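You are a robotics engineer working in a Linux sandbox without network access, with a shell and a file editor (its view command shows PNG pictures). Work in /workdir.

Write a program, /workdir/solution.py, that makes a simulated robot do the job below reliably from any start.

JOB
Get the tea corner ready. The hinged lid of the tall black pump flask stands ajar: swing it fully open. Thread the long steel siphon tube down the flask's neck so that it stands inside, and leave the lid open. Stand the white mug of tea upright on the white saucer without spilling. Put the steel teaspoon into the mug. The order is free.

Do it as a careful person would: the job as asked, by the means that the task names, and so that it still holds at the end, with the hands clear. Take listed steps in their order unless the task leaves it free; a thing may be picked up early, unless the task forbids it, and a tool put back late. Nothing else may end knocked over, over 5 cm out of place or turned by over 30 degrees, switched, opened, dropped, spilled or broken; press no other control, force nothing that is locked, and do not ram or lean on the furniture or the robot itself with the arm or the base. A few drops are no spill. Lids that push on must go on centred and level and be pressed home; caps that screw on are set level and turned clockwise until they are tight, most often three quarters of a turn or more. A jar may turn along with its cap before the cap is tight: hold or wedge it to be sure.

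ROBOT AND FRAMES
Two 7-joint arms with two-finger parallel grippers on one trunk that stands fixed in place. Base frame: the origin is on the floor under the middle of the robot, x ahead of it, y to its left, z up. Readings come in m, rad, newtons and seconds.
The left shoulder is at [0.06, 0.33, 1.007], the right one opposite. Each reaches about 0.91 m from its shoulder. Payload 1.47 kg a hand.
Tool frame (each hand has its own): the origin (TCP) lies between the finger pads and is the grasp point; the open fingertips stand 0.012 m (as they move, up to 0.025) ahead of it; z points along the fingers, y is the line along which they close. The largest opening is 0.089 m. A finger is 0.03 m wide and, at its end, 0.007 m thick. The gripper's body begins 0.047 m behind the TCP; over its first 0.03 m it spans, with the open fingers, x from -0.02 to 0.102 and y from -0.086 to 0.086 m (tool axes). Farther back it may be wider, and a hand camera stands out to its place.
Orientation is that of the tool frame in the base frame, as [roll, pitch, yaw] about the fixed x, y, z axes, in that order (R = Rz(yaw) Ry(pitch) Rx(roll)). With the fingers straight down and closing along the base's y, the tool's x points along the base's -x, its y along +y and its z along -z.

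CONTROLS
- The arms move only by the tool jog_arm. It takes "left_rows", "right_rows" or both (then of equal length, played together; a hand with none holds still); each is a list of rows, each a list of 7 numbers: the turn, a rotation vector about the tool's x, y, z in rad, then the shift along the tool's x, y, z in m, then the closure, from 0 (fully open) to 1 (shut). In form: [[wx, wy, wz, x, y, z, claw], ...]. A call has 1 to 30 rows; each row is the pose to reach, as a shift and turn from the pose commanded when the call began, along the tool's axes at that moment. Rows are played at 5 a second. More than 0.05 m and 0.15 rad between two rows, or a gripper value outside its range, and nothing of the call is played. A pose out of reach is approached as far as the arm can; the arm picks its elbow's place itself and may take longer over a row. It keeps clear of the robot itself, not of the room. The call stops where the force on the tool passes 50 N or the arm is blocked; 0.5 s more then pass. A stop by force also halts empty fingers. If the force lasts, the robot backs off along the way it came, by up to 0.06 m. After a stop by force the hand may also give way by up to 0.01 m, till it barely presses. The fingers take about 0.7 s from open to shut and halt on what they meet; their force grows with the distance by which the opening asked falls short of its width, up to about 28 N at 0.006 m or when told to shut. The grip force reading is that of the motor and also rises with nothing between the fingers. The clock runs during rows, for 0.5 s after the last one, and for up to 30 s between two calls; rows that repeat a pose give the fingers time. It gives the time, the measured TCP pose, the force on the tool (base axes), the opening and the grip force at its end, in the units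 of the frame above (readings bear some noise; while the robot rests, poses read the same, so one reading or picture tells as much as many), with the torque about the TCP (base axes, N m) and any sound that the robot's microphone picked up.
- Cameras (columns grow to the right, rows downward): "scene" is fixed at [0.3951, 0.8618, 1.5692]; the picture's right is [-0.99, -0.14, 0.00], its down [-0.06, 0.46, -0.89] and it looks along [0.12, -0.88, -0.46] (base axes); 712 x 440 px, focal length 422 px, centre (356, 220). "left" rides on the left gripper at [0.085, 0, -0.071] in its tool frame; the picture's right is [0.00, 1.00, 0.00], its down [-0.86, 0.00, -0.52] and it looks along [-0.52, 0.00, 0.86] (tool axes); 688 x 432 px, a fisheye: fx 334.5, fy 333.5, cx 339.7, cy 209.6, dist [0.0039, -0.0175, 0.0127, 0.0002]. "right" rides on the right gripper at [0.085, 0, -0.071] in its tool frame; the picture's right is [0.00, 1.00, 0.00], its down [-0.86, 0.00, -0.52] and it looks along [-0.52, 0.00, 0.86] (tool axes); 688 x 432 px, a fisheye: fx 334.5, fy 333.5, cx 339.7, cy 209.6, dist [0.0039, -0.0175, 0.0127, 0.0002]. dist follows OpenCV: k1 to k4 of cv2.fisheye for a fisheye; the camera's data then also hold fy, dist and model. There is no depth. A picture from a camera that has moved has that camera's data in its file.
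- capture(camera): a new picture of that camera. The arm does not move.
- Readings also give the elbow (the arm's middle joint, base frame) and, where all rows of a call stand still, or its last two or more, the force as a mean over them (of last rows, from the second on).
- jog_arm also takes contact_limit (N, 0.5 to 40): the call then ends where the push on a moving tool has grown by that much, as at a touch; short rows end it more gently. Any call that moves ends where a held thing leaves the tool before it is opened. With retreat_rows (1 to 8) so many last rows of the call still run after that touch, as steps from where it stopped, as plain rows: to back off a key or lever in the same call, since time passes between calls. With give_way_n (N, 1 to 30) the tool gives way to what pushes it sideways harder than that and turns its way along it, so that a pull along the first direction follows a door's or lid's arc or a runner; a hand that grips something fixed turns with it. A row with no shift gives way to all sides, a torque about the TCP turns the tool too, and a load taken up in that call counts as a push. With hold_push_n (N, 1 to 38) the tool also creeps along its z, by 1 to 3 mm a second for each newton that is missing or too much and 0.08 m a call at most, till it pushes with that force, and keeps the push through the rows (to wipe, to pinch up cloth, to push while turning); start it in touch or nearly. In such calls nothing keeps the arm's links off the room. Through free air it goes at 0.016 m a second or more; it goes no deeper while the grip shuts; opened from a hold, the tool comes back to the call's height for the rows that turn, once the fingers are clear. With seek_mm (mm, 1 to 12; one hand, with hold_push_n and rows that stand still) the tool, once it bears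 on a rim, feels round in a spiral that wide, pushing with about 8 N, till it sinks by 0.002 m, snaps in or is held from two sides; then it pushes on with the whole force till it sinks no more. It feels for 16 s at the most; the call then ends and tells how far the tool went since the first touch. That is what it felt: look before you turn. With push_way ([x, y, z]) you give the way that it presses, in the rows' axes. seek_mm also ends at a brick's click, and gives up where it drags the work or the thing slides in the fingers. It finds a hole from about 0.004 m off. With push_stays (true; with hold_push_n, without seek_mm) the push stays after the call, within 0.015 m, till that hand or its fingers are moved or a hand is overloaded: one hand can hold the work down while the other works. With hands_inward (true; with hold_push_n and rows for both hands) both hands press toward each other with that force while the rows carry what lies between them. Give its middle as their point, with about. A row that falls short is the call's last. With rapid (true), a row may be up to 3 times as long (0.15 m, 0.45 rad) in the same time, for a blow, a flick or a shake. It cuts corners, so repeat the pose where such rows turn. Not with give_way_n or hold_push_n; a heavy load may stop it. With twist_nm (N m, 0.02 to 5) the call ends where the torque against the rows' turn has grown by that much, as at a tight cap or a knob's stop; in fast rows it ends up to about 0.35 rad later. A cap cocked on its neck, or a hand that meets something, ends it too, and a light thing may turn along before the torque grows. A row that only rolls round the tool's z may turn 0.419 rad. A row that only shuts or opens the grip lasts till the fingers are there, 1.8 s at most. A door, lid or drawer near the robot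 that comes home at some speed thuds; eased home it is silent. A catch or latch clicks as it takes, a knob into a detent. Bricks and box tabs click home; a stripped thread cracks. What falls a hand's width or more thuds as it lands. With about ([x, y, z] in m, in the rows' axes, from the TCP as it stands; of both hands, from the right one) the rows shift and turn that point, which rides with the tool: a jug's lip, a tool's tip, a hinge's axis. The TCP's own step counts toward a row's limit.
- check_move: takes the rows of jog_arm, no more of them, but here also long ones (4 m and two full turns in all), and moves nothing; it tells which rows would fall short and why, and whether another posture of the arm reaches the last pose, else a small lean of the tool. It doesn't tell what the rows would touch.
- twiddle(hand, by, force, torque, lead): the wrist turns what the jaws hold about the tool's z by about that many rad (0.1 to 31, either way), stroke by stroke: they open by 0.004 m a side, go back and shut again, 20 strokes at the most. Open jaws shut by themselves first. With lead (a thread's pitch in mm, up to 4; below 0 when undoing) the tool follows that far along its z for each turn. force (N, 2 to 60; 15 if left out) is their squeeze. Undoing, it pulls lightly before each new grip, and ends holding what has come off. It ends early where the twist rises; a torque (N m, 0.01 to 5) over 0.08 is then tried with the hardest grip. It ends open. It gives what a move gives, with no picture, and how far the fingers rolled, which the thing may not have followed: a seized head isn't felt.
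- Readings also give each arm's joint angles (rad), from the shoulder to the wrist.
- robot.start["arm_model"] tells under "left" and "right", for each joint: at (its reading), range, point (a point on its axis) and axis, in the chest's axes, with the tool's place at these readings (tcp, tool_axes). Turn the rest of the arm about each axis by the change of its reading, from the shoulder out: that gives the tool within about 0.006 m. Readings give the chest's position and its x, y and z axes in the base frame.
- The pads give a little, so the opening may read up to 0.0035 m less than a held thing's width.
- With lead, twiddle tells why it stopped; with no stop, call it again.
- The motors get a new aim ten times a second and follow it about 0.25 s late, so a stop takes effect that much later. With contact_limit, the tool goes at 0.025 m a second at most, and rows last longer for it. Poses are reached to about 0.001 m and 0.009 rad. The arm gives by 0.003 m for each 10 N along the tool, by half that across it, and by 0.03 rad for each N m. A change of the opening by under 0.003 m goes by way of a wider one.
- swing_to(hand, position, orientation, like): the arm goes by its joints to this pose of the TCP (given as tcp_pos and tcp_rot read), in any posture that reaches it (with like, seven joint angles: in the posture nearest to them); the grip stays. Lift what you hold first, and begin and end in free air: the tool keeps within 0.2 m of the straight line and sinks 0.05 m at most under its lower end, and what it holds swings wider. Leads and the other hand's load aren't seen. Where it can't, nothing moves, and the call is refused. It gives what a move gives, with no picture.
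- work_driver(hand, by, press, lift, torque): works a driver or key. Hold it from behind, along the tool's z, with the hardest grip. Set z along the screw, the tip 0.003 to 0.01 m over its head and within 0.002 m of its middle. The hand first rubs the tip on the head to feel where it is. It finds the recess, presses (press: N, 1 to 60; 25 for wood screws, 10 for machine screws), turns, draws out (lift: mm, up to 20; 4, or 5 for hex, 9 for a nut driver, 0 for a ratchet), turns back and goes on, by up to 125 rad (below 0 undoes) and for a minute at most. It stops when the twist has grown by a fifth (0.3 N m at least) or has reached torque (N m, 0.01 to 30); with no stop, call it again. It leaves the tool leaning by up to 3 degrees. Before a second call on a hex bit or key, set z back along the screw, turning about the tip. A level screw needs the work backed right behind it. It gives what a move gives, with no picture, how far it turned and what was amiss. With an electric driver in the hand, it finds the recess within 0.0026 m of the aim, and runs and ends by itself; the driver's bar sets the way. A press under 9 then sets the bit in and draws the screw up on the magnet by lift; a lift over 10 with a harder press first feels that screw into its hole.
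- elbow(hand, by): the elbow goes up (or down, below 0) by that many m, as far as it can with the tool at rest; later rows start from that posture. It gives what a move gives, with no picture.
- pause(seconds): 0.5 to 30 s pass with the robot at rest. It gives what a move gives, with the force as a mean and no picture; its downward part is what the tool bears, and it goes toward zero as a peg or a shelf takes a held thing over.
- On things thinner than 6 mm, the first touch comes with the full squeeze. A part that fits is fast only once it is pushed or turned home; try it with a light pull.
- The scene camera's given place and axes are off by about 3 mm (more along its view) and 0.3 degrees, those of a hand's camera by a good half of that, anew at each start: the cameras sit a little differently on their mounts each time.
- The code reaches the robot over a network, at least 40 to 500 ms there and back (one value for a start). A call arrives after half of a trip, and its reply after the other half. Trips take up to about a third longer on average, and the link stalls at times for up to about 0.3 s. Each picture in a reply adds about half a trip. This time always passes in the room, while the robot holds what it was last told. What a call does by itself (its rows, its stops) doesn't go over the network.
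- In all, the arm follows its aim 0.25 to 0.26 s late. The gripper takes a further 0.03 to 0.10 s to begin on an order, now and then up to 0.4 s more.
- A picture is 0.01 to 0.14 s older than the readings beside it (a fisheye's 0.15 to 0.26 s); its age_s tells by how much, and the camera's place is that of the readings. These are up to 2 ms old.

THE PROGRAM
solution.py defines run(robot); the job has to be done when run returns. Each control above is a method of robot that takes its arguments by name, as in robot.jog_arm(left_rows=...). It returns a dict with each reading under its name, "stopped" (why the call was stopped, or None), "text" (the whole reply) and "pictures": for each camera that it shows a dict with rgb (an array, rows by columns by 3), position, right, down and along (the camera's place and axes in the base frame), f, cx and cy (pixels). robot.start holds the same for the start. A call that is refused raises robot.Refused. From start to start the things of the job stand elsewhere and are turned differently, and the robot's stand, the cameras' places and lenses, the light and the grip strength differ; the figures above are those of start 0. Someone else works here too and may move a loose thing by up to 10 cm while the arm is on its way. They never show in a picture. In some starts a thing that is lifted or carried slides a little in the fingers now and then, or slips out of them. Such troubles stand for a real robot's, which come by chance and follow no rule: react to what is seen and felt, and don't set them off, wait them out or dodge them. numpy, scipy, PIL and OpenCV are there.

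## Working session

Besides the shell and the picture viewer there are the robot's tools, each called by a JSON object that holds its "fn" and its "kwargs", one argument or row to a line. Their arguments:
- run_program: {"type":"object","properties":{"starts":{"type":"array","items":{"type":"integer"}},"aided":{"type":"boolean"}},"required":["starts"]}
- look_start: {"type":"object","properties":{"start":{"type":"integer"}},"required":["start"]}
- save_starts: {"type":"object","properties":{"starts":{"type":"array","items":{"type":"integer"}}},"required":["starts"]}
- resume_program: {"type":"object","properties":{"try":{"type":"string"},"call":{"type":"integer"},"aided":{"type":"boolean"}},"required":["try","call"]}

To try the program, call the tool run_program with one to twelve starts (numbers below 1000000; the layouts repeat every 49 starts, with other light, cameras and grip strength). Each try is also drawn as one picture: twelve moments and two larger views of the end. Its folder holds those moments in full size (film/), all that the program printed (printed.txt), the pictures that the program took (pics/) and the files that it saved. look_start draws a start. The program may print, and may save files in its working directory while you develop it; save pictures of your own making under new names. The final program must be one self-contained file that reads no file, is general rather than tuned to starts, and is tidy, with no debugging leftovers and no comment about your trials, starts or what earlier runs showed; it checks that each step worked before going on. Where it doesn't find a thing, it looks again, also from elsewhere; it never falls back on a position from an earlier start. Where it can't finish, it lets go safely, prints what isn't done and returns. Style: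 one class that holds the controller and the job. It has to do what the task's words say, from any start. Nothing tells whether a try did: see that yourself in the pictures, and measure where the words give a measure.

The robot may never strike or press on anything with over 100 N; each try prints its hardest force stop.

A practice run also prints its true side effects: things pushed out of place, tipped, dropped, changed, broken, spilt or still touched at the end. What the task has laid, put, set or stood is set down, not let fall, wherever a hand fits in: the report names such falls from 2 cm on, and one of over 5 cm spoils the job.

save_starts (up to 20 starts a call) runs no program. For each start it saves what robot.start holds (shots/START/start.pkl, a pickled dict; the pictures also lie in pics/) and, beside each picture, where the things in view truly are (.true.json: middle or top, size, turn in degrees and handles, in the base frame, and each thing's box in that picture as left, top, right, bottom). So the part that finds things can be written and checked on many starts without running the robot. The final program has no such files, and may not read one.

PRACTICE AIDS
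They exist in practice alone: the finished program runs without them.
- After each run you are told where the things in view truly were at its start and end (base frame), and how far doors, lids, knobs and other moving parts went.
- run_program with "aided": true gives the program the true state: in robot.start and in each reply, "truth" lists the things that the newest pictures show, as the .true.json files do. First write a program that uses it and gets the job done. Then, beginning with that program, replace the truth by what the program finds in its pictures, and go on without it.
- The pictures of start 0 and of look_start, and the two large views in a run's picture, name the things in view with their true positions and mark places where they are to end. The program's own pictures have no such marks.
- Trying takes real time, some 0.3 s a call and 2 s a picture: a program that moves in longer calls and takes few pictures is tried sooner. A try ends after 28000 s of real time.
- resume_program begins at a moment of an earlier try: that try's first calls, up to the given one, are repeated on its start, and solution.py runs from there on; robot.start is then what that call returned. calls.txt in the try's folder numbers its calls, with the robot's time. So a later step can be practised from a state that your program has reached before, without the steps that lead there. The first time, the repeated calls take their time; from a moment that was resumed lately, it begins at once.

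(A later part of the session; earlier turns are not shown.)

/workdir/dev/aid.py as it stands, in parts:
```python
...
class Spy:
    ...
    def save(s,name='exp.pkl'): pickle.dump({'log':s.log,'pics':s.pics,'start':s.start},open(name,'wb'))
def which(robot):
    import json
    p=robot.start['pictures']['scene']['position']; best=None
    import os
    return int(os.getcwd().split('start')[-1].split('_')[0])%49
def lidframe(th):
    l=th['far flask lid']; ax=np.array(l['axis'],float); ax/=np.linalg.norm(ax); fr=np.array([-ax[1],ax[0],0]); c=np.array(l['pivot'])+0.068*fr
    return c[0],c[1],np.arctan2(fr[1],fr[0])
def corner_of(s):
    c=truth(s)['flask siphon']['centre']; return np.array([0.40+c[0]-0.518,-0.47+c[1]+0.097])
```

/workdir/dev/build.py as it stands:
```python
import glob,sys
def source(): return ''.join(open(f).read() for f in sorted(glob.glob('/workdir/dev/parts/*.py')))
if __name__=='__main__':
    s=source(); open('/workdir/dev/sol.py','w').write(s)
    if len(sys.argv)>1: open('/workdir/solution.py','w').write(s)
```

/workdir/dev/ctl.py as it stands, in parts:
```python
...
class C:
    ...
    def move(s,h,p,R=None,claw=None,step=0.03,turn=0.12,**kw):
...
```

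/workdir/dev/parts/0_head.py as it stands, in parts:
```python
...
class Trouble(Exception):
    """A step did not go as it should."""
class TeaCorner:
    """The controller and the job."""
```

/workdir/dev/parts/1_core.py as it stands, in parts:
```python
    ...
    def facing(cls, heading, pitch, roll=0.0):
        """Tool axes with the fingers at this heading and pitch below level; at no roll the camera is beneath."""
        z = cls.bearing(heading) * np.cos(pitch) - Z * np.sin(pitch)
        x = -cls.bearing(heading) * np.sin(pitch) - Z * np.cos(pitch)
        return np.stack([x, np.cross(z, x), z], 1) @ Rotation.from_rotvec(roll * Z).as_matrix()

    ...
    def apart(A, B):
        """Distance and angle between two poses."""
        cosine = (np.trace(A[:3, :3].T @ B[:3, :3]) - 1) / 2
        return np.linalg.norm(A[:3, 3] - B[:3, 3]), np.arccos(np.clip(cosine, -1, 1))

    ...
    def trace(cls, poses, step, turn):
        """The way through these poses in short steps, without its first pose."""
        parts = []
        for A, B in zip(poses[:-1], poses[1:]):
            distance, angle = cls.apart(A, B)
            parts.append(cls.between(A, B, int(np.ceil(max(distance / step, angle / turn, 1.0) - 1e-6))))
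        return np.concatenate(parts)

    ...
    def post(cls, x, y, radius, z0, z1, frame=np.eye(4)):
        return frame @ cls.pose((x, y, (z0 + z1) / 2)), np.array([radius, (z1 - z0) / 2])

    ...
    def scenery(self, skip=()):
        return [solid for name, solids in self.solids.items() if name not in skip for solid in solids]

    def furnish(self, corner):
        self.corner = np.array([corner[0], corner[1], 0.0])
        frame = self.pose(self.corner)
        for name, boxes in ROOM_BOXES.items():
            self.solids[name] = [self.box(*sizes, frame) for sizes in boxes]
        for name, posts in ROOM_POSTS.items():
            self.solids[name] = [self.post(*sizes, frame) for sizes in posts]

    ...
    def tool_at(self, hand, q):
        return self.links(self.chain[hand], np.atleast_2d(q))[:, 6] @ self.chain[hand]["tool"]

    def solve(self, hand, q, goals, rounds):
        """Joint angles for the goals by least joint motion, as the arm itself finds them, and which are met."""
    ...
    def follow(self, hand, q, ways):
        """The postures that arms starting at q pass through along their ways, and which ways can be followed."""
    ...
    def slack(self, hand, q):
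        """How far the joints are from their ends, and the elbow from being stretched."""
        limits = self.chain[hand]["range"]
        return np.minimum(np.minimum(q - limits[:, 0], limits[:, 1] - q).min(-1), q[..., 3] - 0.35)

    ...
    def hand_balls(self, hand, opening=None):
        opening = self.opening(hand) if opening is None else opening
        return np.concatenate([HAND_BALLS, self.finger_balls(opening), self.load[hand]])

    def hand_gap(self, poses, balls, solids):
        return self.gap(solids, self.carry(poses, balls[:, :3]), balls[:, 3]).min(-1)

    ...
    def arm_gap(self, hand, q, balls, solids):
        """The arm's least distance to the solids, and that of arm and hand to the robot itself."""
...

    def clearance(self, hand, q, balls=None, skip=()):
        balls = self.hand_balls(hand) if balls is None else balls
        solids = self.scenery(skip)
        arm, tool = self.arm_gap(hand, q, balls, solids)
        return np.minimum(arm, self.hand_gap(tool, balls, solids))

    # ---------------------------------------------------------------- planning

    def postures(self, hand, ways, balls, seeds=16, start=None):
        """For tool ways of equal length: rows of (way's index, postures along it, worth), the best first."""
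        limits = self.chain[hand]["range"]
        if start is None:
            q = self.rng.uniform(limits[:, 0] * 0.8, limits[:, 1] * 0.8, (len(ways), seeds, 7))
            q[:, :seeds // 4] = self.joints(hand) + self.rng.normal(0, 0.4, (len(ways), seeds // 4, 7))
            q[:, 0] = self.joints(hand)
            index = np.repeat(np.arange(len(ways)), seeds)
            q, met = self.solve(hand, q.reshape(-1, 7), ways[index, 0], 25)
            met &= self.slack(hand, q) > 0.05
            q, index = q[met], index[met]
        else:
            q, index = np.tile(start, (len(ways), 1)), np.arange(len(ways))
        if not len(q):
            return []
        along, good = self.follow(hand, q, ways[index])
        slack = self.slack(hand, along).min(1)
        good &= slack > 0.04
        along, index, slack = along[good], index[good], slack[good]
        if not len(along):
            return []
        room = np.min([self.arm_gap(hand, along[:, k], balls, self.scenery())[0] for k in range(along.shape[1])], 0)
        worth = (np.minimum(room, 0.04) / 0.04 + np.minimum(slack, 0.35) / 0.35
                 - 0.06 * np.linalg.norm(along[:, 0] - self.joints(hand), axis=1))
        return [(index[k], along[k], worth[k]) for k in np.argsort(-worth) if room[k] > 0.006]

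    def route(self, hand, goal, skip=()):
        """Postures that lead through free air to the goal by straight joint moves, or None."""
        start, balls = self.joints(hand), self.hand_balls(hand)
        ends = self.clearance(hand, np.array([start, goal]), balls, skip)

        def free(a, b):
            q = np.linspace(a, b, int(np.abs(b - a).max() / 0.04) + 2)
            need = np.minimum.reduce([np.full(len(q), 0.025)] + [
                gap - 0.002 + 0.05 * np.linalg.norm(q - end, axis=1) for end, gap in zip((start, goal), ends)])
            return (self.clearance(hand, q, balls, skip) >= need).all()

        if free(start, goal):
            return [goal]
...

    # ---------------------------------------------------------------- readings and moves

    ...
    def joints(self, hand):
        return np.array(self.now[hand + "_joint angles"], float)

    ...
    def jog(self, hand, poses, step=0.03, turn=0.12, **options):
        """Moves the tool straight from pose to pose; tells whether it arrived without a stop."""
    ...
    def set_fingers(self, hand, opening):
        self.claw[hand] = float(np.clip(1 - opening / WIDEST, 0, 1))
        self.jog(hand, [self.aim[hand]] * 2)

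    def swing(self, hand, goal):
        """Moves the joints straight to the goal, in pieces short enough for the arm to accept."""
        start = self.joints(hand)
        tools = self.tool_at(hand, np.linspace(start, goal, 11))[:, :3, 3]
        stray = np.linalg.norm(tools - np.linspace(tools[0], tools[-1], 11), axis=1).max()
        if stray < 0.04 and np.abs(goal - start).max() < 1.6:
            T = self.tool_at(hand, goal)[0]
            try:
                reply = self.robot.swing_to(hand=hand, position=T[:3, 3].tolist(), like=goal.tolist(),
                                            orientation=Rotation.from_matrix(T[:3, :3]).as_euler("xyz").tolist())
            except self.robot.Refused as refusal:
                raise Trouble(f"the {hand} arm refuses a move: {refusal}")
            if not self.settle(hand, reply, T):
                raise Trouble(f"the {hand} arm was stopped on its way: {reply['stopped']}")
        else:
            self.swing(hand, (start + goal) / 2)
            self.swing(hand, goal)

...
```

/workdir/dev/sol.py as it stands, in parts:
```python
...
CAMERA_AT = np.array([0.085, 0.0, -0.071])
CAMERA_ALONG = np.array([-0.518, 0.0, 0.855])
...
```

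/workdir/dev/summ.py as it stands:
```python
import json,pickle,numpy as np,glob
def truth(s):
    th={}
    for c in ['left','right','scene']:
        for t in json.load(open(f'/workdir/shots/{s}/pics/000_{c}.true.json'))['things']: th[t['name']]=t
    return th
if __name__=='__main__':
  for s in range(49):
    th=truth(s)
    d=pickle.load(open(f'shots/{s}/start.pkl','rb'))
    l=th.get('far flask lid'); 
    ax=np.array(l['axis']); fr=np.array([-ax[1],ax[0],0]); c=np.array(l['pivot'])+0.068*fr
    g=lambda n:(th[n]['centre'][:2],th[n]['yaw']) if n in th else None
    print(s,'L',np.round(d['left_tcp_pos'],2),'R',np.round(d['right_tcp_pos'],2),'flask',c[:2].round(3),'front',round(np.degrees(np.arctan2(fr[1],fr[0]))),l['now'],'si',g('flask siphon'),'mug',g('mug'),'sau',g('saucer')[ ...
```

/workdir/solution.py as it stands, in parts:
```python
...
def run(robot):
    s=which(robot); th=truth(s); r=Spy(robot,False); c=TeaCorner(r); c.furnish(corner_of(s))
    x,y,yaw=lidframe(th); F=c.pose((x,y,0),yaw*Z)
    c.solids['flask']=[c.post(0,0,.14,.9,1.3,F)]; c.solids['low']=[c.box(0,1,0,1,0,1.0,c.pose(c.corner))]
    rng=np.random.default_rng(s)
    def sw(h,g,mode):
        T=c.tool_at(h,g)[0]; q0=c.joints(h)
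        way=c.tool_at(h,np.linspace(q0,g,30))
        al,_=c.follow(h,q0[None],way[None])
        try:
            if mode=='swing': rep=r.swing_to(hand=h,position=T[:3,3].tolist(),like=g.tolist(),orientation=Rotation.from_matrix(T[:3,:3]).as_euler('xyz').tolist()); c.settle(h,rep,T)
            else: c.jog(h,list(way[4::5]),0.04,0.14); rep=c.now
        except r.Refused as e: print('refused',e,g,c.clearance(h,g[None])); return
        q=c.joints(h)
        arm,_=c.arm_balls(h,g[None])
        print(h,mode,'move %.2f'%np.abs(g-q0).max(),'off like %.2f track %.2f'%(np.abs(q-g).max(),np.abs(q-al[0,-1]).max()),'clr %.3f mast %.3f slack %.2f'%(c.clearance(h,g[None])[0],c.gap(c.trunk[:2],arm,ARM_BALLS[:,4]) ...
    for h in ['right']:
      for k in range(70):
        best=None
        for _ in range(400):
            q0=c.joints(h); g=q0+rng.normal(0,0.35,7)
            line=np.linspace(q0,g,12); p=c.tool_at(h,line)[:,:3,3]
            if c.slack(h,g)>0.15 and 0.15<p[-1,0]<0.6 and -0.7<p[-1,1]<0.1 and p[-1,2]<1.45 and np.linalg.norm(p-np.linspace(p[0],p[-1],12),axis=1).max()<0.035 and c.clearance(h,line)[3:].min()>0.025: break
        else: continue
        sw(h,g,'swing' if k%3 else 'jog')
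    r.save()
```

{"fn": "run_program", "kwargs": {
  "starts": [9],
  "aided": true
}}

```text
start 9: the program ran to its end; ended at 0 s after 0 calls; force stops 0; side effects: none; picture: runs/007_start9/film.png
truly, at the start (base frame, m): far flask lid middle [0.617, -0.612, 1.243], turned to 34.3 degrees (shut 0.0, open 95.0); flask siphon middle [0.318, -0.447, 0.915], turned 148.0 degrees; mug middle [0.5, -0.141, 0.945], turned 90.0 degrees; saucer middle [0.305, -0.136, 0.911], turned -119.0 degrees; teaspoon middle [0.477, -0.417, 0.907], turned -161.0 degrees; tap spout middle [0.651, 0.196, 1.162], turned to 0.0 degrees (shut 0.0, open 115.0); tray middle [0.752, 0.157, 1.042], turned -90.0 degrees; tap lever middle [0.684, 0.067, 0.974], turned to -0.0 degrees (shut 0.0, open 45.0); sponge middle [0.699, 0.53, 0.935]
truly, at the end (base frame, m): far flask lid middle [0.617, -0.612, 1.243], turned to 34.3 degrees (shut 0.0, open 95.0); flask siphon middle [0.318, -0.447, 0.915], turned 148.0 degrees; mug middle [0.5, -0.141, 0.945], turned 90.0 degrees; saucer middle [0.305, -0.136, 0.911], turned -119.0 degrees; teaspoon middle [0.477, -0.417, 0.907], turned -161.0 degrees; tap spout middle [0.651, 0.196, 1.162], turned to 0.0 degrees (shut 0.0, open 115.0); tray middle [0.752, 0.157, 1.042], turned -90.0 degrees; tap lever middle [0.684, 0.067, 0.974], turned to -0.0 degrees (shut 0.0, open 45.0); sponge middle [0.699, 0.53, 0.935]
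truly, parts that move: far flask lid turns from 0 (shut) to 95 (open) degrees: 34.3 at the start, 34.3 to 34.3 on the way, 34.3 at the end; tap spout turns from 0 (shut) to 115 (open) degrees: 0 at the start, 0 to 0 on the way, 0 at the end; tap lever turns from 0 (shut) to 45 (open) degrees: -0 at the start, -0 to -0 on the way, -0 at the end
```

```bash
cd /workdir; cut -c7-230 runs/*_start9/printed.txt | head -50
```

```text
(no output)
```

```bash
cd /workdir; sed -i 's/0.15<p\[-1,0\]<0.6 and -0.7<p\[-1,1\]<0.1/min(0.15,p[0,0])<p[-1,0]<0.6 and min(-0.6,p[0,1]+0.03)<p[-1,1]<0.1/; s/c.clearance(h,line)\[3:\].min()>0.025/c.clearance(h,line)[3:].min()>min(0.025,c.clearance(h,q0[None])[0])/; s/for _ in range(400)/for _ in range(2000)/' solution.py
```

```text
(no output)
```

{"fn": "run_program", "kwargs": {
  "starts": [9]
}}

```text
start 9: the program ran to its end; ended at 123 s after 70 calls; force stops 0; side effects: none; picture: runs/008_start9/film.png
truly, at the start (base frame, m): far flask lid middle [0.617, -0.612, 1.243], turned to 34.3 degrees (shut 0.0, open 95.0); flask siphon middle [0.318, -0.447, 0.915], turned 148.0 degrees; mug middle [0.5, -0.141, 0.945], turned 90.0 degrees; saucer middle [0.305, -0.136, 0.911], turned -119.0 degrees; teaspoon middle [0.477, -0.417, 0.907], turned -161.0 degrees; tap spout middle [0.651, 0.196, 1.162], turned to 0.0 degrees (shut 0.0, open 115.0); tray middle [0.752, 0.157, 1.042], turned -90.0 degrees; tap lever middle [0.684, 0.067, 0.974], turned to -0.0 degrees (shut 0.0, open 45.0); sponge middle [0.699, 0.53, 0.935]
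truly, at the end (base frame, m): far flask lid middle [0.617, -0.612, 1.243], turned to 34.3 degrees (shut 0.0, open 95.0); flask siphon middle [0.318, -0.447, 0.915], turned 148.0 degrees; mug middle [0.5, -0.141, 0.945], turned 90.0 degrees; saucer middle [0.305, -0.136, 0.911], turned -119.0 degrees; teaspoon middle [0.477, -0.417, 0.907], turned -161.0 degrees; tap spout middle [0.651, 0.196, 1.162], turned to 0.0 degrees (shut 0.0, open 115.0); bottle cap middle [0.576, -0.286, 1.187], turned -140.0 degrees; bottle cap middle [0.653, -0.212, 1.187], turned -132.0 degrees; tray middle [0.752, 0.157, 1.042], turned -90.0 degrees; soap bottle flip cap middle [0.655, -0.146, 1.106], turned to 152.0 degrees (shut 0.0, open 160.0); water bottle middle [0.576, -0.286, 1.045], turned -140.0 degrees; tap lever middle [0.684, 0.067, 0.974], turned to -0.0 degrees (shut 0.0, open 45.0); sponge middle [0.699, 0.53, 0.935]
truly, parts that move: far flask lid turns from 0 (shut) to 95 (open) degrees: 34.3 at the start, 34.3 to 34.3 on the way, 34.3 at the end; tap spout turns from 0 (shut) to 115 (open) degrees: 0 at the start, 0 to 0 on the way, 0 at the end; tap lever turns from 0 (shut) to 45 (open) degrees: -0 at the start, -0 to -0 on the way, -0 at the end; far flask pump slides from 0 (shut) to 22 (open) mm: -0 at the start, -0 to -0 on the way, -0 at the end; soap bottle flip cap turns from 0 (shut) to 160 (open) degrees: 152 at the start, 152 to 152 on the way, 152 at the end; far window handle turns from 0 (shut) to 90 (open) degrees: 0 at the start, 0 to 0 on the way, 0 at the end; far sliding window slides from 0 (shut) to 520 (open) mm: 0 at the start, 0 to 0 on the way, 0 at the end
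0.025 mast 0.182 slack 0.55 [ 0.44 -0.15 -0.3   2.11 -1.42  2.56  1.42] [ 0.07 -0.34  1.3 ]  
right swing move 0.46 off like 0.02 track 0.26 clr 0.028 mast 0.183 slack 0.57 [ 0.31 -0.19  0.21  2.08 -1.7   2.54  1.67] [ 0.05 -0.32  1.3 ]  
right jog move 0.56 off like 0.20 track 0.01 clr 0.033 mast 0.147 slack 0.57 [ 0.4   0.03  0.79  1.7  -1.9   2.53  1.84] [ 0.09 -0.28  1.3 ]  
refused it found no way there; nothing moved [ 0.552  0.118  0.711  1.949 -2.271  2.187  1.563] [0.042]
right swing move 0.54 off like 0.07 track 0.00 clr 0.041 mast 0.141 slack 1.06 [ 0.74 -0.02  0.59  2.1  -1.93  1.99  1.55] [ 0.07 -0.28  1.3 ]  
right jog move 0.53 off like 0.04 track 0.06 clr 0.056 mast 0.183 slack 0.71 [ 0.62  0.45  0.37  1.57 -2.35  2.4   1.56] [ 0.19 -0.21  1.25]  
right swing move 0.55 off like 0.02 track 0.06 clr 0.053 mast 0.173 slack 0.18 [ 0.82  0.59 -0.03  1.46 -2.88  2.41  1.49] [ 0.2  -0.18  1.22]  
right swing move 0.34 off like 0.02 track 0.02 clr 0.030 mast 0.160 slack 0.54 [ 0.94  0.88  0.23  1.16 -2.51  2.57  1.52] [ 0.2  -0.11  1.16]  
right jog move 0.37 off like 0.22 track 0.02 clr 0.026 mast 0.169 slack 0.83 [ 0.89  0.64  0.18  1.51 -2.17  2.27  1.7 ] [ 0.19 -0.16  1.21]  
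right swing move 0.92 off like 0.01 track 0.25 clr 0.062 mast 0.182 slack 0.59 [ 0.53  0.46  0.54  1.49 -2.3   2.52  0.72] [ 0.19 -0.22  1.25]  
right swing move 0.54 off like 0.02 track 0.13 clr 0.039 mast 0.173 slack 0.54 [ 0.57  0.18  0.61  1.55 -2.06  2.57  1.27] [ 0.12 -0.25  1.29]  
right jog move 0.31 off like 0.03 track 0.01 clr 0.086 mast 0.182 slack 0.82 [ 0.34 -0.01  0.33  1.86 -1.96  2.29  1.24] [ 0.1 -0.3  1.3]  
right swing move 0.54 off like 0.02 track 0.01 clr 0.111 mast 0.183 slack 0.64 [ 0.3  -0.    0.3   1.89 -2.42  1.75  1.24] [ 0.1 -0.3  1.3]  
right swing move 0.44 off like 0.00 track 0.23 clr 0.092 mast 0.178 slack 1.05 [ 0.08 -0.38  0.42  2.09 -2.    1.33  1.05] [-0.01 -0.31  1.3 ]  
right jog move 0.44 off like 0.11 track 0.00 clr 0.103 mast 0.137 slack 1.21 [ 0.21 -0.23  0.79  1.95 -1.6   1.48  1.5 ] [ 0.02 -0.3   1.3 ]  
right swing move 0.49 off like 0.10 track 0.01 clr 0.053 mast 0.110 slack 0.89 [ 0.58  0.02  0.89  2.27 -1.72  1.99  1.87] [ 0.07 -0.27  1.3 ]  
right swing move 0.30 off like 0.23 track 0.01 clr 0.055 mast 0.146 slack 0.84 [ 0.65 -0.02  0.69  2.17 -1.63  2.27  1.85] [ 0.07 -0.28  1.3 ]  
right jog move 0.66 off like 0.56 track 0.00 clr 0.063 mast 0.115 slack 0.94 [-0.23 -0.38  1.2   1.9  -1.4   2.17  1.99] [-0.02 -0.26  1.29]
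```

```bash
cd /workdir; cut -c7-230 runs/008_start9/printed.txt | head -60
```

```text
jog move 0.41 off like 0.02 track 0.03 clr -0.008 mast 0.293 slack 0.72 [-1.37  0.13 -0.07  1.07  0.32  2.27  1.84] [ 0.07 -0.42  1.29]  
swing move 0.70 off like 0.68 track 0.39 clr 0.006 mast 0.248 slack 0.38 [-0.68  0.35 -0.19  1.29  0.23  2.73  1.69] [ 0.17 -0.43  1.26] stopped (right hand): the arm was blocked; the commanded pose is now the measured one 
swing move 0.51 off like 0.51 track 0.34 clr 0.013 mast 0.264 slack 0.97 [-0.86  0.11 -0.02  1.47  0.54  2.14  1.81] [ 0.11 -0.39  1.29] stopped (right hand): the arm was blocked; the commanded pose is now the measured one 
jog move 0.73 off like 0.46 track 0.04 clr 0.028 mast 0.244 slack 0.51 [-0.64  0.1  -0.33  1.63  0.61  2.59  2.01] [ 0.11 -0.39  1.29]  
swing move 0.65 off like 0.02 track 0.22 clr 0.013 mast 0.265 slack 0.55 [-0.87  0.19 -0.03  1.54 -0.05  2.56  1.97] [ 0.13 -0.41  1.28]  
swing move 0.80 off like 0.02 track 0.74 clr 0.015 mast 0.197 slack 0.60 [-0.05  0.23 -0.72  1.83 -0.03  2.51  2.04] [ 0.16 -0.37  1.28]  
jog move 0.49 off like 0.27 track 0.00 clr 0.025 mast 0.189 slack 0.50 [ 0.11  0.42 -1.23  1.37 -0.17  2.6   2.38] [ 0.2  -0.36  1.27]  
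swing move 0.40 off like 0.07 track 0.00 clr 0.048 mast 0.193 slack 0.71 [ 0.02  0.1  -0.98  1.68  0.22  2.22  2.34] [ 0.12 -0.37  1.3 ]  
swing move 0.49 off like 0.02 track 0.38 clr 0.054 mast 0.199 slack 0.84 [-0.26 -0.2  -0.42  1.86  0.08  1.98  2.21] [ 0.04 -0.35  1.3 ]  
jog move 0.47 off like 0.26 track 0.02 clr 0.062 mast 0.191 slack 1.09 [-0.25 -0.29  0.06  1.79  0.35  2.02  1.74] [ 0.03 -0.32  1.3 ]  
swing move 0.47 off like 0.05 track 0.30 clr 0.066 mast 0.182 slack 1.01 [ 0.36 -0.46 -0.62  2.12  0.29  2.09  1.42] [-0.02 -0.39  1.29]  
swing move 0.80 off like 0.01 track 0.45 clr 0.039 mast 0.176 slack 0.45 [ 0.06 -0.48 -0.54  2.18  0.89  2.66  0.6 ] [-0.03 -0.36  1.29]  
jog move 0.34 off like 0.08 track 0.01 clr 0.040 mast 0.181 slack 0.78 [ 0.16 -0.4  -0.19  2.31  0.56  2.33  0.38] [-0.01 -0.35  1.3 ]  
swing move 0.70 off like 0.02 track 0.16 clr 0.056 mast 0.177 slack 0.64 [ 0.12 -0.51 -0.21  2.15  1.26  2.47  0.19] [-0.04 -0.35  1.29]  
d it found no way there; nothing moved [-0.375 -0.289 -0.465  2.409  1.538  2.334 -0.456] [0.05]
jog move 0.63 off like 0.03 track 0.01 clr 0.114 mast 0.182 slack 1.01 [ 0.34 -0.3   0.03  2.15  1.22  2.06 -0.44] [ 0.02 -0.34  1.3 ]  
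d it found no way there; nothing moved [ 0.234 -0.508 -0.611  2.709  1.189  2.208 -0.578] [0.026]
swing move 0.31 off like 0.03 track 0.01 clr 0.091 mast 0.184 slack 0.90 [ 0.19 -0.29  0.03  2.25  1.13  2.05 -0.13] [ 0.03 -0.33  1.3 ]  
jog move 0.59 off like 0.08 track 0.00 clr 0.078 mast 0.185 slack 1.08 [ 0.04 -0.27  0.08  2.08  1.    1.9   0.47] [ 0.03 -0.33  1.3 ]  
d it found no way there; nothing moved [ 0.283 -0.526 -0.525  2.421  1.448  2.455  0.529] [0.064]
swing move 0.66 off like 0.04 track 0.37 clr 0.077 mast 0.178 slack 1.23 [-0.09 -0.12  0.68  1.61  0.91  1.87  0.81] [ 0.07 -0.3   1.3 ]  
jog move 0.47 off like 0.16 track 0.02 clr 0.077 mast 0.199 slack 1.08 [-0.09  0.04  0.24  1.43  0.95  1.88  1.28] [ 0.12 -0.32  1.3 ]  
swing move 0.36 off like 0.07 track 0.01 clr 0.032 mast 0.219 slack 0.85 [-0.36  0.02  0.15  1.2   1.24  2.23  1.41] [ 0.12 -0.34  1.3 ]  
swing move 0.63 off like 0.01 track 0.02 clr 0.040 mast 0.126 slack 1.24 [-0.49 -0.61  0.35  1.59  0.91  1.8   1.71] [-0.05 -0.25  1.27]  
jog move 0.65 off like 0.05 track 0.01 clr 0.038 mast 0.150 slack 0.92 [-0.52 -0.72  0.29  2.24  0.58  1.94  1.74] [-0.07 -0.24  1.26]  
swing move 0.57 off like 0.04 track 0.01 clr 0.052 mast 0.186 slack 0.89 [-0.36 -0.16  0.85  1.76  0.4   2.22  2.04] [ 0.06 -0.29  1.3 ]  
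swing move 0.41 off like 0.01 track 0.09 clr 0.037 mast 0.062 slack 0.78 [-0.2  -0.51  1.01  1.62  0.09  2.33  1.62] [-0.05 -0.26  1.28]  
jog move 0.40 off like 0.20 track 0.01 clr 0.027 mast 0.059 slack 0.45 [-0.35 -0.36  1.12  1.38 -0.32  2.65  1.97] [-0.   -0.26  1.29]  
swing move 0.33 off like 0.04 track 0.04 clr 0.033 mast 0.106 slack 0.48 [-0.55 -0.46  1.19  1.73 -0.54  2.63  2.  ] [-0.01 -0.23  1.28]  
swing move 0.22 off like 0.04 track 0.04 clr 0.026 mast 0.051 slack 0.57 [-0.52 -0.64  1.35  1.86 -0.77  2.54  1.91] [-0.06 -0.2   1.25]  
jog move 0.56 off like 0.22 track 0.01 clr 0.031 mast 0.221 slack 0.56 [-0.61 -0.03  1.11  1.7  -0.3   2.55  1.88] [ 0.1 -0.3  1.3]  
swing move 0.75 off like 0.21 track 0.52 clr 0.047 mast 0.168 slack 0.61 [-0.07  0.    0.95  1.47 -0.95  2.33  2.44] [ 0.09 -0.29  1.3 ]  
swing move 0.61 off like 0.07 track 0.50 clr 0.037 mast 0.114 slack 0.78 [-0.53 -0.09  1.78  1.69 -1.11  2.33  2.16] [ 0.05 -0.27  1.3 ]  
jog move 0.83 off like 0.34 track 0.38 clr 0.034 mast 0.213 slack 0.30 [-0.29 -0.    0.88  2.1  -0.87  2.37  2.76] [ 0.1 -0.3  1.3]  
swing move 0.39 off like 0.09 track 0.04 clr 0.034 mast 0.227 slack 0.34 [-0.45  0.38  1.48  1.76 -0.93  2.38  2.71] [ 0.18 -0.33  1.28]  
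swing move 0.39 off like 0.03 track 0.22 clr 0.035 mast 0.210 slack 0.66 [-0.55 -0.06  1.    1.57 -1.05  2.38  2.4 ] [ 0.09 -0.3   1.3 ]  
jog move 0.51 off like 0.37 track 0.03 clr 0.033 mast 0.220 slack 0.78 [-0.37  0.19  0.52  1.36 -0.65  2.33  2.22] [ 0.16 -0.34  1.29]  
swing move 0.66 off like 0.01 track 0.18 clr 0.077 mast 0.165 slack 0.78 [ 0.01  0.1   1.02  1.13 -1.17  2.18  2.11] [ 0.11 -0.29  1.3 ]  
swing move 0.51 off like 0.06 track 0.29 clr 0.032 mast 0.171 slack 0.46 [ 0.52  0.3   0.85  1.28 -0.97  2.65  2.06] [ 0.14 -0.24  1.28]  
jog move 0.51 off like 0.29 track 0.04 clr 0.059 mast 0.191 slack 0.92 [ 0.06  0.36  0.91  1.39 -1.04  2.18  2.07] [ 0.19 -0.28  1.27]  
swing move 0.46 off like 0.12 track 0.19 clr 0.040 mast 0.183 slack 1.27 [ 0.31 -0.03  0.22  1.71 -0.49  1.84  1.77] [ 0.1  -0.31  1.3 ]  
swing move 0.57 off like 0.01 track 0.05 clr 0.085 mast 0.160 slack 0.95 [ 0.27 -0.44  0.58  2.2  -1.06  1.79  2.11] [-0.03 -0.33  1.29]  
jog move 0.58 off like 0.18 track 0.01 clr 0.048 mast 0.182 slack 0.74 [ 0.39 -0.12  0.26  1.81 -0.92  1.21  2.31] [ 0.07 -0.31  1.3 ]  
swing move 0.39 off like 0.00 track 0.01 clr 0.083 mast 0.159 slack 0.82 [ 0.15 -0.3   0.48  1.85 -1.29  1.34  2.24] [ 0.01 -0.31  1.3 ]  
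swing move 0.49 off like 0.01 track 0.12 clr 0.086 mast 0.169 slack 1.21 [ 0.01 -0.42  0.39  1.95 -1.4   1.08  1.75] [-0.02 -0.31  1.29]  
jog move 0.56 off like 0.23 track 0.00 clr 0.035 mast 0.200 slack 1.14 [-0.56 -0.37  0.49  2.01 -1.8   1.39  1.76] [ 0.02 -0.28  1.3 ]  
swing move 0.58 off like 0.01 track 0.05 clr 0.046 mast 0.178 slack 0.83 [-0.43 -0.52  0.26  2.33 -1.53  2.04  1.48] [-0.03 -0.28  1.29]  
swing move 0.70 off like 0.01 track 0.11 clr 0.039 mast 0.184 slack 0.52 [-0.21 -0.35  0.36  2.43 -1.02  2.58  0.79] [ 0.01 -0.3   1.3 ]  
jog move 0.47 off like 0.06 track 0.00 clr 0.056 mast 0.152 slack 0.67 [-0.24 -0.48  0.53  1.95 -1.1   2.44  1.07] [-0.03 -0.28  1.29]  
swing move 0.27 off like 0.02 track 0.00 clr 0.055 mast 0.199 slack 0.69 [-0.3  -0.23  0.48  2.22 -1.09  2.41  1.33] [ 0.05 -0.3   1.3 ]  
swing move 0.73 off like 0.04 track 0.46 clr 0.071 mast 0.182 slack 0.88 [ 0.14 -0.34 -0.28  2.28 -1.01  2.23  0.85] [ 0.01 -0.35  1.3 ]  
jog move 0.61 off like 0.33 track 0.02 clr 0.048 mast 0.183 slack 0.70 [ 0.57 -0.12 -0.26  2.21 -0.99  2.41  1.46] [ 0.08 -0.33  1.3 ]  
swing move 0.43 off like 0.06 track 0.24 clr 0.025 mast 0.182 slack 0.55 [ 0.44 -0.15 -0.3   2.11 -1.42  2.56  1.42] [ 0.07 -0.34  1.3 ]  
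swing move 0.46 off like 0.02 track 0.26 clr 0.028 mast 0.183 slack 0.57 [ 0.31 -0.19  0.21  2.08 -1.7   2.54  1.67] [ 0.05 -0.32  1.3 ]  
jog move 0.56 off like 0.20 track 0.01 clr 0.033 mast 0.147 slack 0.57 [ 0.4   0.03  0.79  1.7  -1.9   2.53  1.84] [ 0.09 -0.28  1.3 ]  
d it found no way there; nothing moved [ 0.552  0.118  0.711  1.949 -2.271  2.187  1.563] [0.042]
swing move 0.54 off like 0.07 track 0.00 clr 0.041 mast 0.141 slack 1.06 [ 0.74 -0.02  0.59  2.1  -1.93  1.99  1.55] [ 0.07 -0.28  1.3 ]  
jog move 0.53 off like 0.04 track 0.06 clr 0.056 mast 0.183 slack 0.71 [ 0.62  0.45  0.37  1.57 -2.35  2.4   1.56] [ 0.19 -0.21  1.25]  
swing move 0.55 off like 0.02 track 0.06 clr 0.053 mast 0.173 slack 0.18 [ 0.82  0.59 -0.03  1.46 -2.88  2.41  1.49] [ 0.2  -0.18  1.22]  
swing move 0.34 off like 0.02 track 0.02 clr 0.030 mast 0.160 slack 0.54 [ 0.94  0.88  0.23  1.16 -2.51  2.57  1.52] [ 0.2  -0.11  1.16]  
```

```bash
cd /workdir
python3 - <<'E'
p='/workdir/dev/parts/1_core.py'
s=open(p).read()
a=s.index('    # ---------------------------------------------------------------- planning')
b=s.index('    # ---------------------------------------------------------------- readings and moves')
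s=s[:a]+'''    # ---------------------------------------------------------------- planning

    def rate(self, hand, along, balls):
        """The worth of runs of postures, from the room and the joint travel that they leave; -inf if unsafe."""
        count, length = along.shape[:2]
        room = self.arm_gap(hand, along.reshape(-1, 7), balls, self.scenery())[0].reshape(count, length).min(1)
        slack = self.slack(hand, along).min(1)
        worth = np.minimum(room, 0.035) / 0.035 + np.minimum(slack, 0.35) / 0.35
        return np.where((room > 0.003) & (slack > 0.04), worth, -np.inf)

    def postures(self, hand, ways, balls, seeds=12):
        """First postures from which the arm can follow these tool ways: the ways' indices, postures and worths."""
        limits = self.chain[hand]["range"]
        q = self.rng.uniform(limits[:, 0] * 0.8, limits[:, 1] * 0.8, (len(ways), seeds, 7))
        q[:, :seeds // 2] = self.joints(hand) + self.rng.normal(0, 0.5, (len(ways), seeds // 2, 7))
        q[:, 0] = self.joints(hand)
        index = np.repeat(np.arange(len(ways)), seeds)
        q, met = self.solve(hand, q.reshape(-1, 7), ways[index, 0], 25)
        met &= self.slack(hand, q) > 0.04
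        met[met] = np.isfinite(self.rate(hand, q[met, None], balls))
        along, good = self.follow(hand, q[met], ways[index[met]])
        index, along = index[met][good], along[good]
        worth = self.rate(hand, along, balls)
        good = np.isfinite(worth)
        return index[good], along[good, 0], worth[good]

    def guides(self, hand, goals, spread, skip):
        """Tool ways to the goal postures, each by way of a random posture, and which run through free air."""
        start, balls = self.joints(hand), self.hand_balls(hand)
        bend = self.rng.normal(0, 1, (len(goals), 1, 7)) * spread * self.rng.random((len(goals), 1, 1))
        part = np.linspace(0, 1, 41)[None, :, None]
        q = start + part * (goals[:, None] - start) + bend * np.sin(np.pi * part) ** 0.7 * (part < 1)
        poses = self.tool_at(hand, q.reshape(-1, 7)).reshape(len(goals), -1, 4, 4)
        gaps = self.hand_gap(poses, balls, self.scenery(skip))
        places = poses[..., :3, 3]
        need = np.minimum.reduce([np.full(gaps.shape, 0.025)] + [
            gaps[:, [end]] - 0.003 + 0.2 * np.linalg.norm(places - places[:, [end]], axis=-1) for end in (0, -1)])
        return poses, (gaps >= need).all(1), np.linalg.norm(np.diff(q, axis=1), axis=-1).sum(1)

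    def plan(self, hand, ways, merit=0.0, balls=None, skip=()):
        """Picks one of the tool ways and a free route to its start: (worth, way's index, route), or None."""
        balls = self.hand_balls(hand) if balls is None else balls
        merit = np.broadcast_to(merit, len(ways))
        index, goals, worth = self.postures(hand, ways, balls, seeds=int(np.clip(900 // len(ways), 12, 80)))
        worth = worth + merit[index] - 0.1 * np.linalg.norm(goals - self.joints(hand), axis=1)
        order, best = np.argsort(-worth), None
        for spread, pool in ((0.0, 60), (0.4, 30), (0.8, 60), (1.2, 200)) if len(order) else ():
            picked = self.rng.choice(order[:pool], 150) if spread else order[:pool]
            routes, free, length = self.guides(hand, goals[picked], spread, skip)
            picked, routes, length = picked[free][:60], routes[free][:60, 1:], length[free][:60]
            along, good = self.follow(hand, np.tile(self.joints(hand), (len(picked), 1)),
                                      np.concatenate([routes, ways[index[picked], 1:]], 1))
            if good.any():
                picked, routes, length, along = picked[good], routes[good], length[good], along[good]
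                value = (self.rate(hand, along[:, routes.shape[1] - 1:], balls) + merit[index[picked]] - 0.1 * length
                         + 0.4 * (self.rate(hand, along[:, 5:routes.shape[1]:2], self.hand_balls(hand)) - 2))
                k = int(np.argmax(value))
                if np.isfinite(value[k]) and (best is None or value[k] > best[0]):
                    best = value[k], index[picked[k]], routes[k]
            if best is not None and best[0] > worth.max() - 0.3 - 0.5 * spread:
                break
        return best

    def can_follow(self, hand, poses):
        """Whether the arm can move straight through these poses from where it is."""
        way = self.trace([self.aim[hand], *poses], 0.02, 0.1)
        along, good = self.follow(hand, self.joints(hand)[None], way[None])
        return good[0] and self.arm_gap(hand, along[0], self.hand_balls(hand), self.scenery())[0].min() > -0.004

'''+s[b:]
a=s.index('    def swing(self')
s=s[:a]+'''    def move(self, hand, poses, step=0.03, turn=0.12):
        if not self.jog(hand, poses, step, turn):
            raise Trouble(f"the {hand} hand did not get where it was sent ({self.now['stopped'] or 'out of reach'})")

    def travel(self, hand, route, step=0.04, turn=0.13):
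        """Follows a planned route, leaving out poses that lie too close together."""
        kept = [self.aim[hand]]
        for pose, after in zip(route[:-1], route[1:]):
            distance, angle = self.apart(kept[-1], after)
            if distance > step or angle > turn:
                kept.append(pose)
        self.move(hand, kept[1:] + [route[-1]], step, turn)

'''
a=s.index('    def clearance(self');b=s.index('    # ---------------------------------------------------------------- planning')
s=s[:a]+s[b:]
s=s.replace("q[..., 3] - 0.35)","q[..., 3] - 0.50)")
open(p,'w').write(s)
E
python3 dev/build.py; cat > solution.py <<'E'
import sys
sys.path.insert(0,'/workdir/dev')
from aid import *
def run(robot):
    s=which(robot); th=truth(s); r=Spy(robot); c=TeaCorner(r); c.furnish(corner_of(s))
    x,y,yaw=lidframe(th); F=c.pose((x,y,0),yaw*Z)
    c.solids['flask']=[c.post(0,0,.14,.9,1.3,F)]
    def go(h,Ts):
        t=time.time(); p=c.plan(h,np.array(Ts)[:,None]); print('plan',time.time()-t,p and p[:2])
        al,_=c.follow(h,c.joints(h)[None],p[2][None]); c.travel(h,p[2]); print('dq',c.joints(h)-al[0,-1],c.joints(h))
    try:
        R=c.facing(np.radians(90),np.pi/2)
        T=c.pose((0.40,-0.1,1.15),R); go('right',[T])
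        def view(d):
            Ts=[]
            for roll in (0,np.pi):
                Rl=c.facing(-np.pi/2,0.544 if roll==0 else -0.544,roll); al=Rl@CAMERA_ALONG
                Ts.append(c.pose(T[:3,3]+0.05*Z-d*al-Rl@CAMERA_AT,Rl))
            go('left',Ts)
        view(0.3)
        for w in (0.089,0.06,0.047,0.02,0): c.set_fingers('right',w); r.capture(camera='left'); r.capture(camera='right')
        go('right',[c.pose((0.40,-0.1,1.15),c.facing(0,np.pi/2))]); r.capture(camera='left')
        c.set_fingers('right',0.089); r.capture(camera='left')
    finally: r.save()
E
```

```text
(no output)
```

{"fn": "run_program", "kwargs": {
  "starts": [0],
  "aided": true
}}

```text
start 0: the program ran to its end; ended at 32 s after 23 calls; force stops 0; side effects: none; picture: runs/009_start0/film.png
truly, at the start (base frame, m): far flask lid middle [0.651, -0.247, 1.243], turned to 34.3 degrees (shut 0.0, open 95.0); flask siphon middle [0.518, -0.097, 0.915], turned 148.0 degrees; mug middle [0.716, 0.236, 0.945], turned 72.0 degrees; saucer middle [0.512, 0.213, 0.911], turned -72.0 degrees; teaspoon middle [0.59, 0.07, 0.907], turned 0.0 degrees; pump flask middle [0.654, -0.226, 1.046], turned 171.0 degrees
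truly, at the end (base frame, m): far flask lid middle [0.651, -0.247, 1.243], turned to 34.3 degrees (shut 0.0, open 95.0); flask siphon middle [0.518, -0.097, 0.915], turned 148.0 degrees; mug middle [0.716, 0.236, 0.945], turned 72.0 degrees; saucer middle [0.512, 0.213, 0.911], turned -72.0 degrees; teaspoon middle [0.59, 0.07, 0.907], turned 0.0 degrees; pump flask middle [0.654, -0.226, 1.046], turned 171.0 degrees; bottle cap middle [0.776, 0.064, 1.187], turned -140.0 degrees; water bottle middle [0.776, 0.064, 1.045], turned -140.0 degrees
truly, parts that move: far flask lid turns from 0 (shut) to 95 (open) degrees: 34.3 at the start, 34.3 to 34.3 on the way, 34.3 at the end
plan 0.4257514476776123 (np.float64(1.835182507442069), np.int64(0))
1 jog_arm right t 4.2 [0.4003, -0.0992, 1.1503] F [1.1, -0.7, -0.1] w 0.0889 0.0    5.2s
dq [ 0.004  0.002 -0.002 -0.    -0.    -0.001  0.004] [-0.284 -0.271  0.724  1.714  0.18   1.632  2.005]
plan 0.35605835914611816 (np.float64(1.7415191834012014), np.int64(1))
2 jog_arm left t 8.5 [0.2521, 0.1131, 1.2033] F [-0.4, 0.2, 0.7] w 0.0889 0.0    4.2s
3 jog_arm left t 12.3 [0.3996, 0.0957, 1.1638] F [-0.1, -0.1, -0.3] w 0.0889 0.0    4.4s
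dq [-0.002  0.004 -0.005  0.    -0.003  0.008  0.003] [ 1.646 -1.396 -1.33   2.595  1.255  0.717 -2.405]
4 jog_arm right t 13.4 [0.3997, -0.0996, 1.1499] F [0.3, -0.1, 0.3] w 0.0889 0.0    1.2s
7 jog_arm right t 15.2 [0.3997, -0.0996, 1.1499] F [-0.3, 0.7, -0.3] w 0.0599 0.1    1.1s
10 jog_arm right t 16.7 [0.3997, -0.0996, 1.1499] F [-0.2, 0.1, 0.2] w 0.0469 0.0    1.0s
13 jog_arm right t 18.3 [0.3997, -0.0996, 1.1499] F [0.1, 0.0, 0.3] w 0.0199 0.1    1.1s
16 jog_arm right t 19.9 [0.3997, -0.0996, 1.1499] F [-0.2, -0.3, -0.2] w 0.0002 22.4    1.0s
plan 0.16961264610290527 (np.float64(1.5343199535578196), np.int64(0))
19 jog_arm right t 25.1 [0.3985, -0.1007, 1.1534] F [-0.4, -0.6, 0.4] w 0.0002 23.1    4.5s
20 jog_arm right t 29.7 [0.4, -0.0998, 1.1503] F [-0.7, -0.9, -0.7] w 0.0002 22.7    3.9s
dq [ 0.044  0.003 -0.037  0.001 -0.007 -0.     0.006] [ 0.316 -0.197  0.239  1.719  0.047  1.616 -2.59 ]
22 jog_arm right t 31.5 [0.3999, -0.0997, 1.15] F [0.3, 0.2, -0.1] w 0.0887 0.0    1.2s
```

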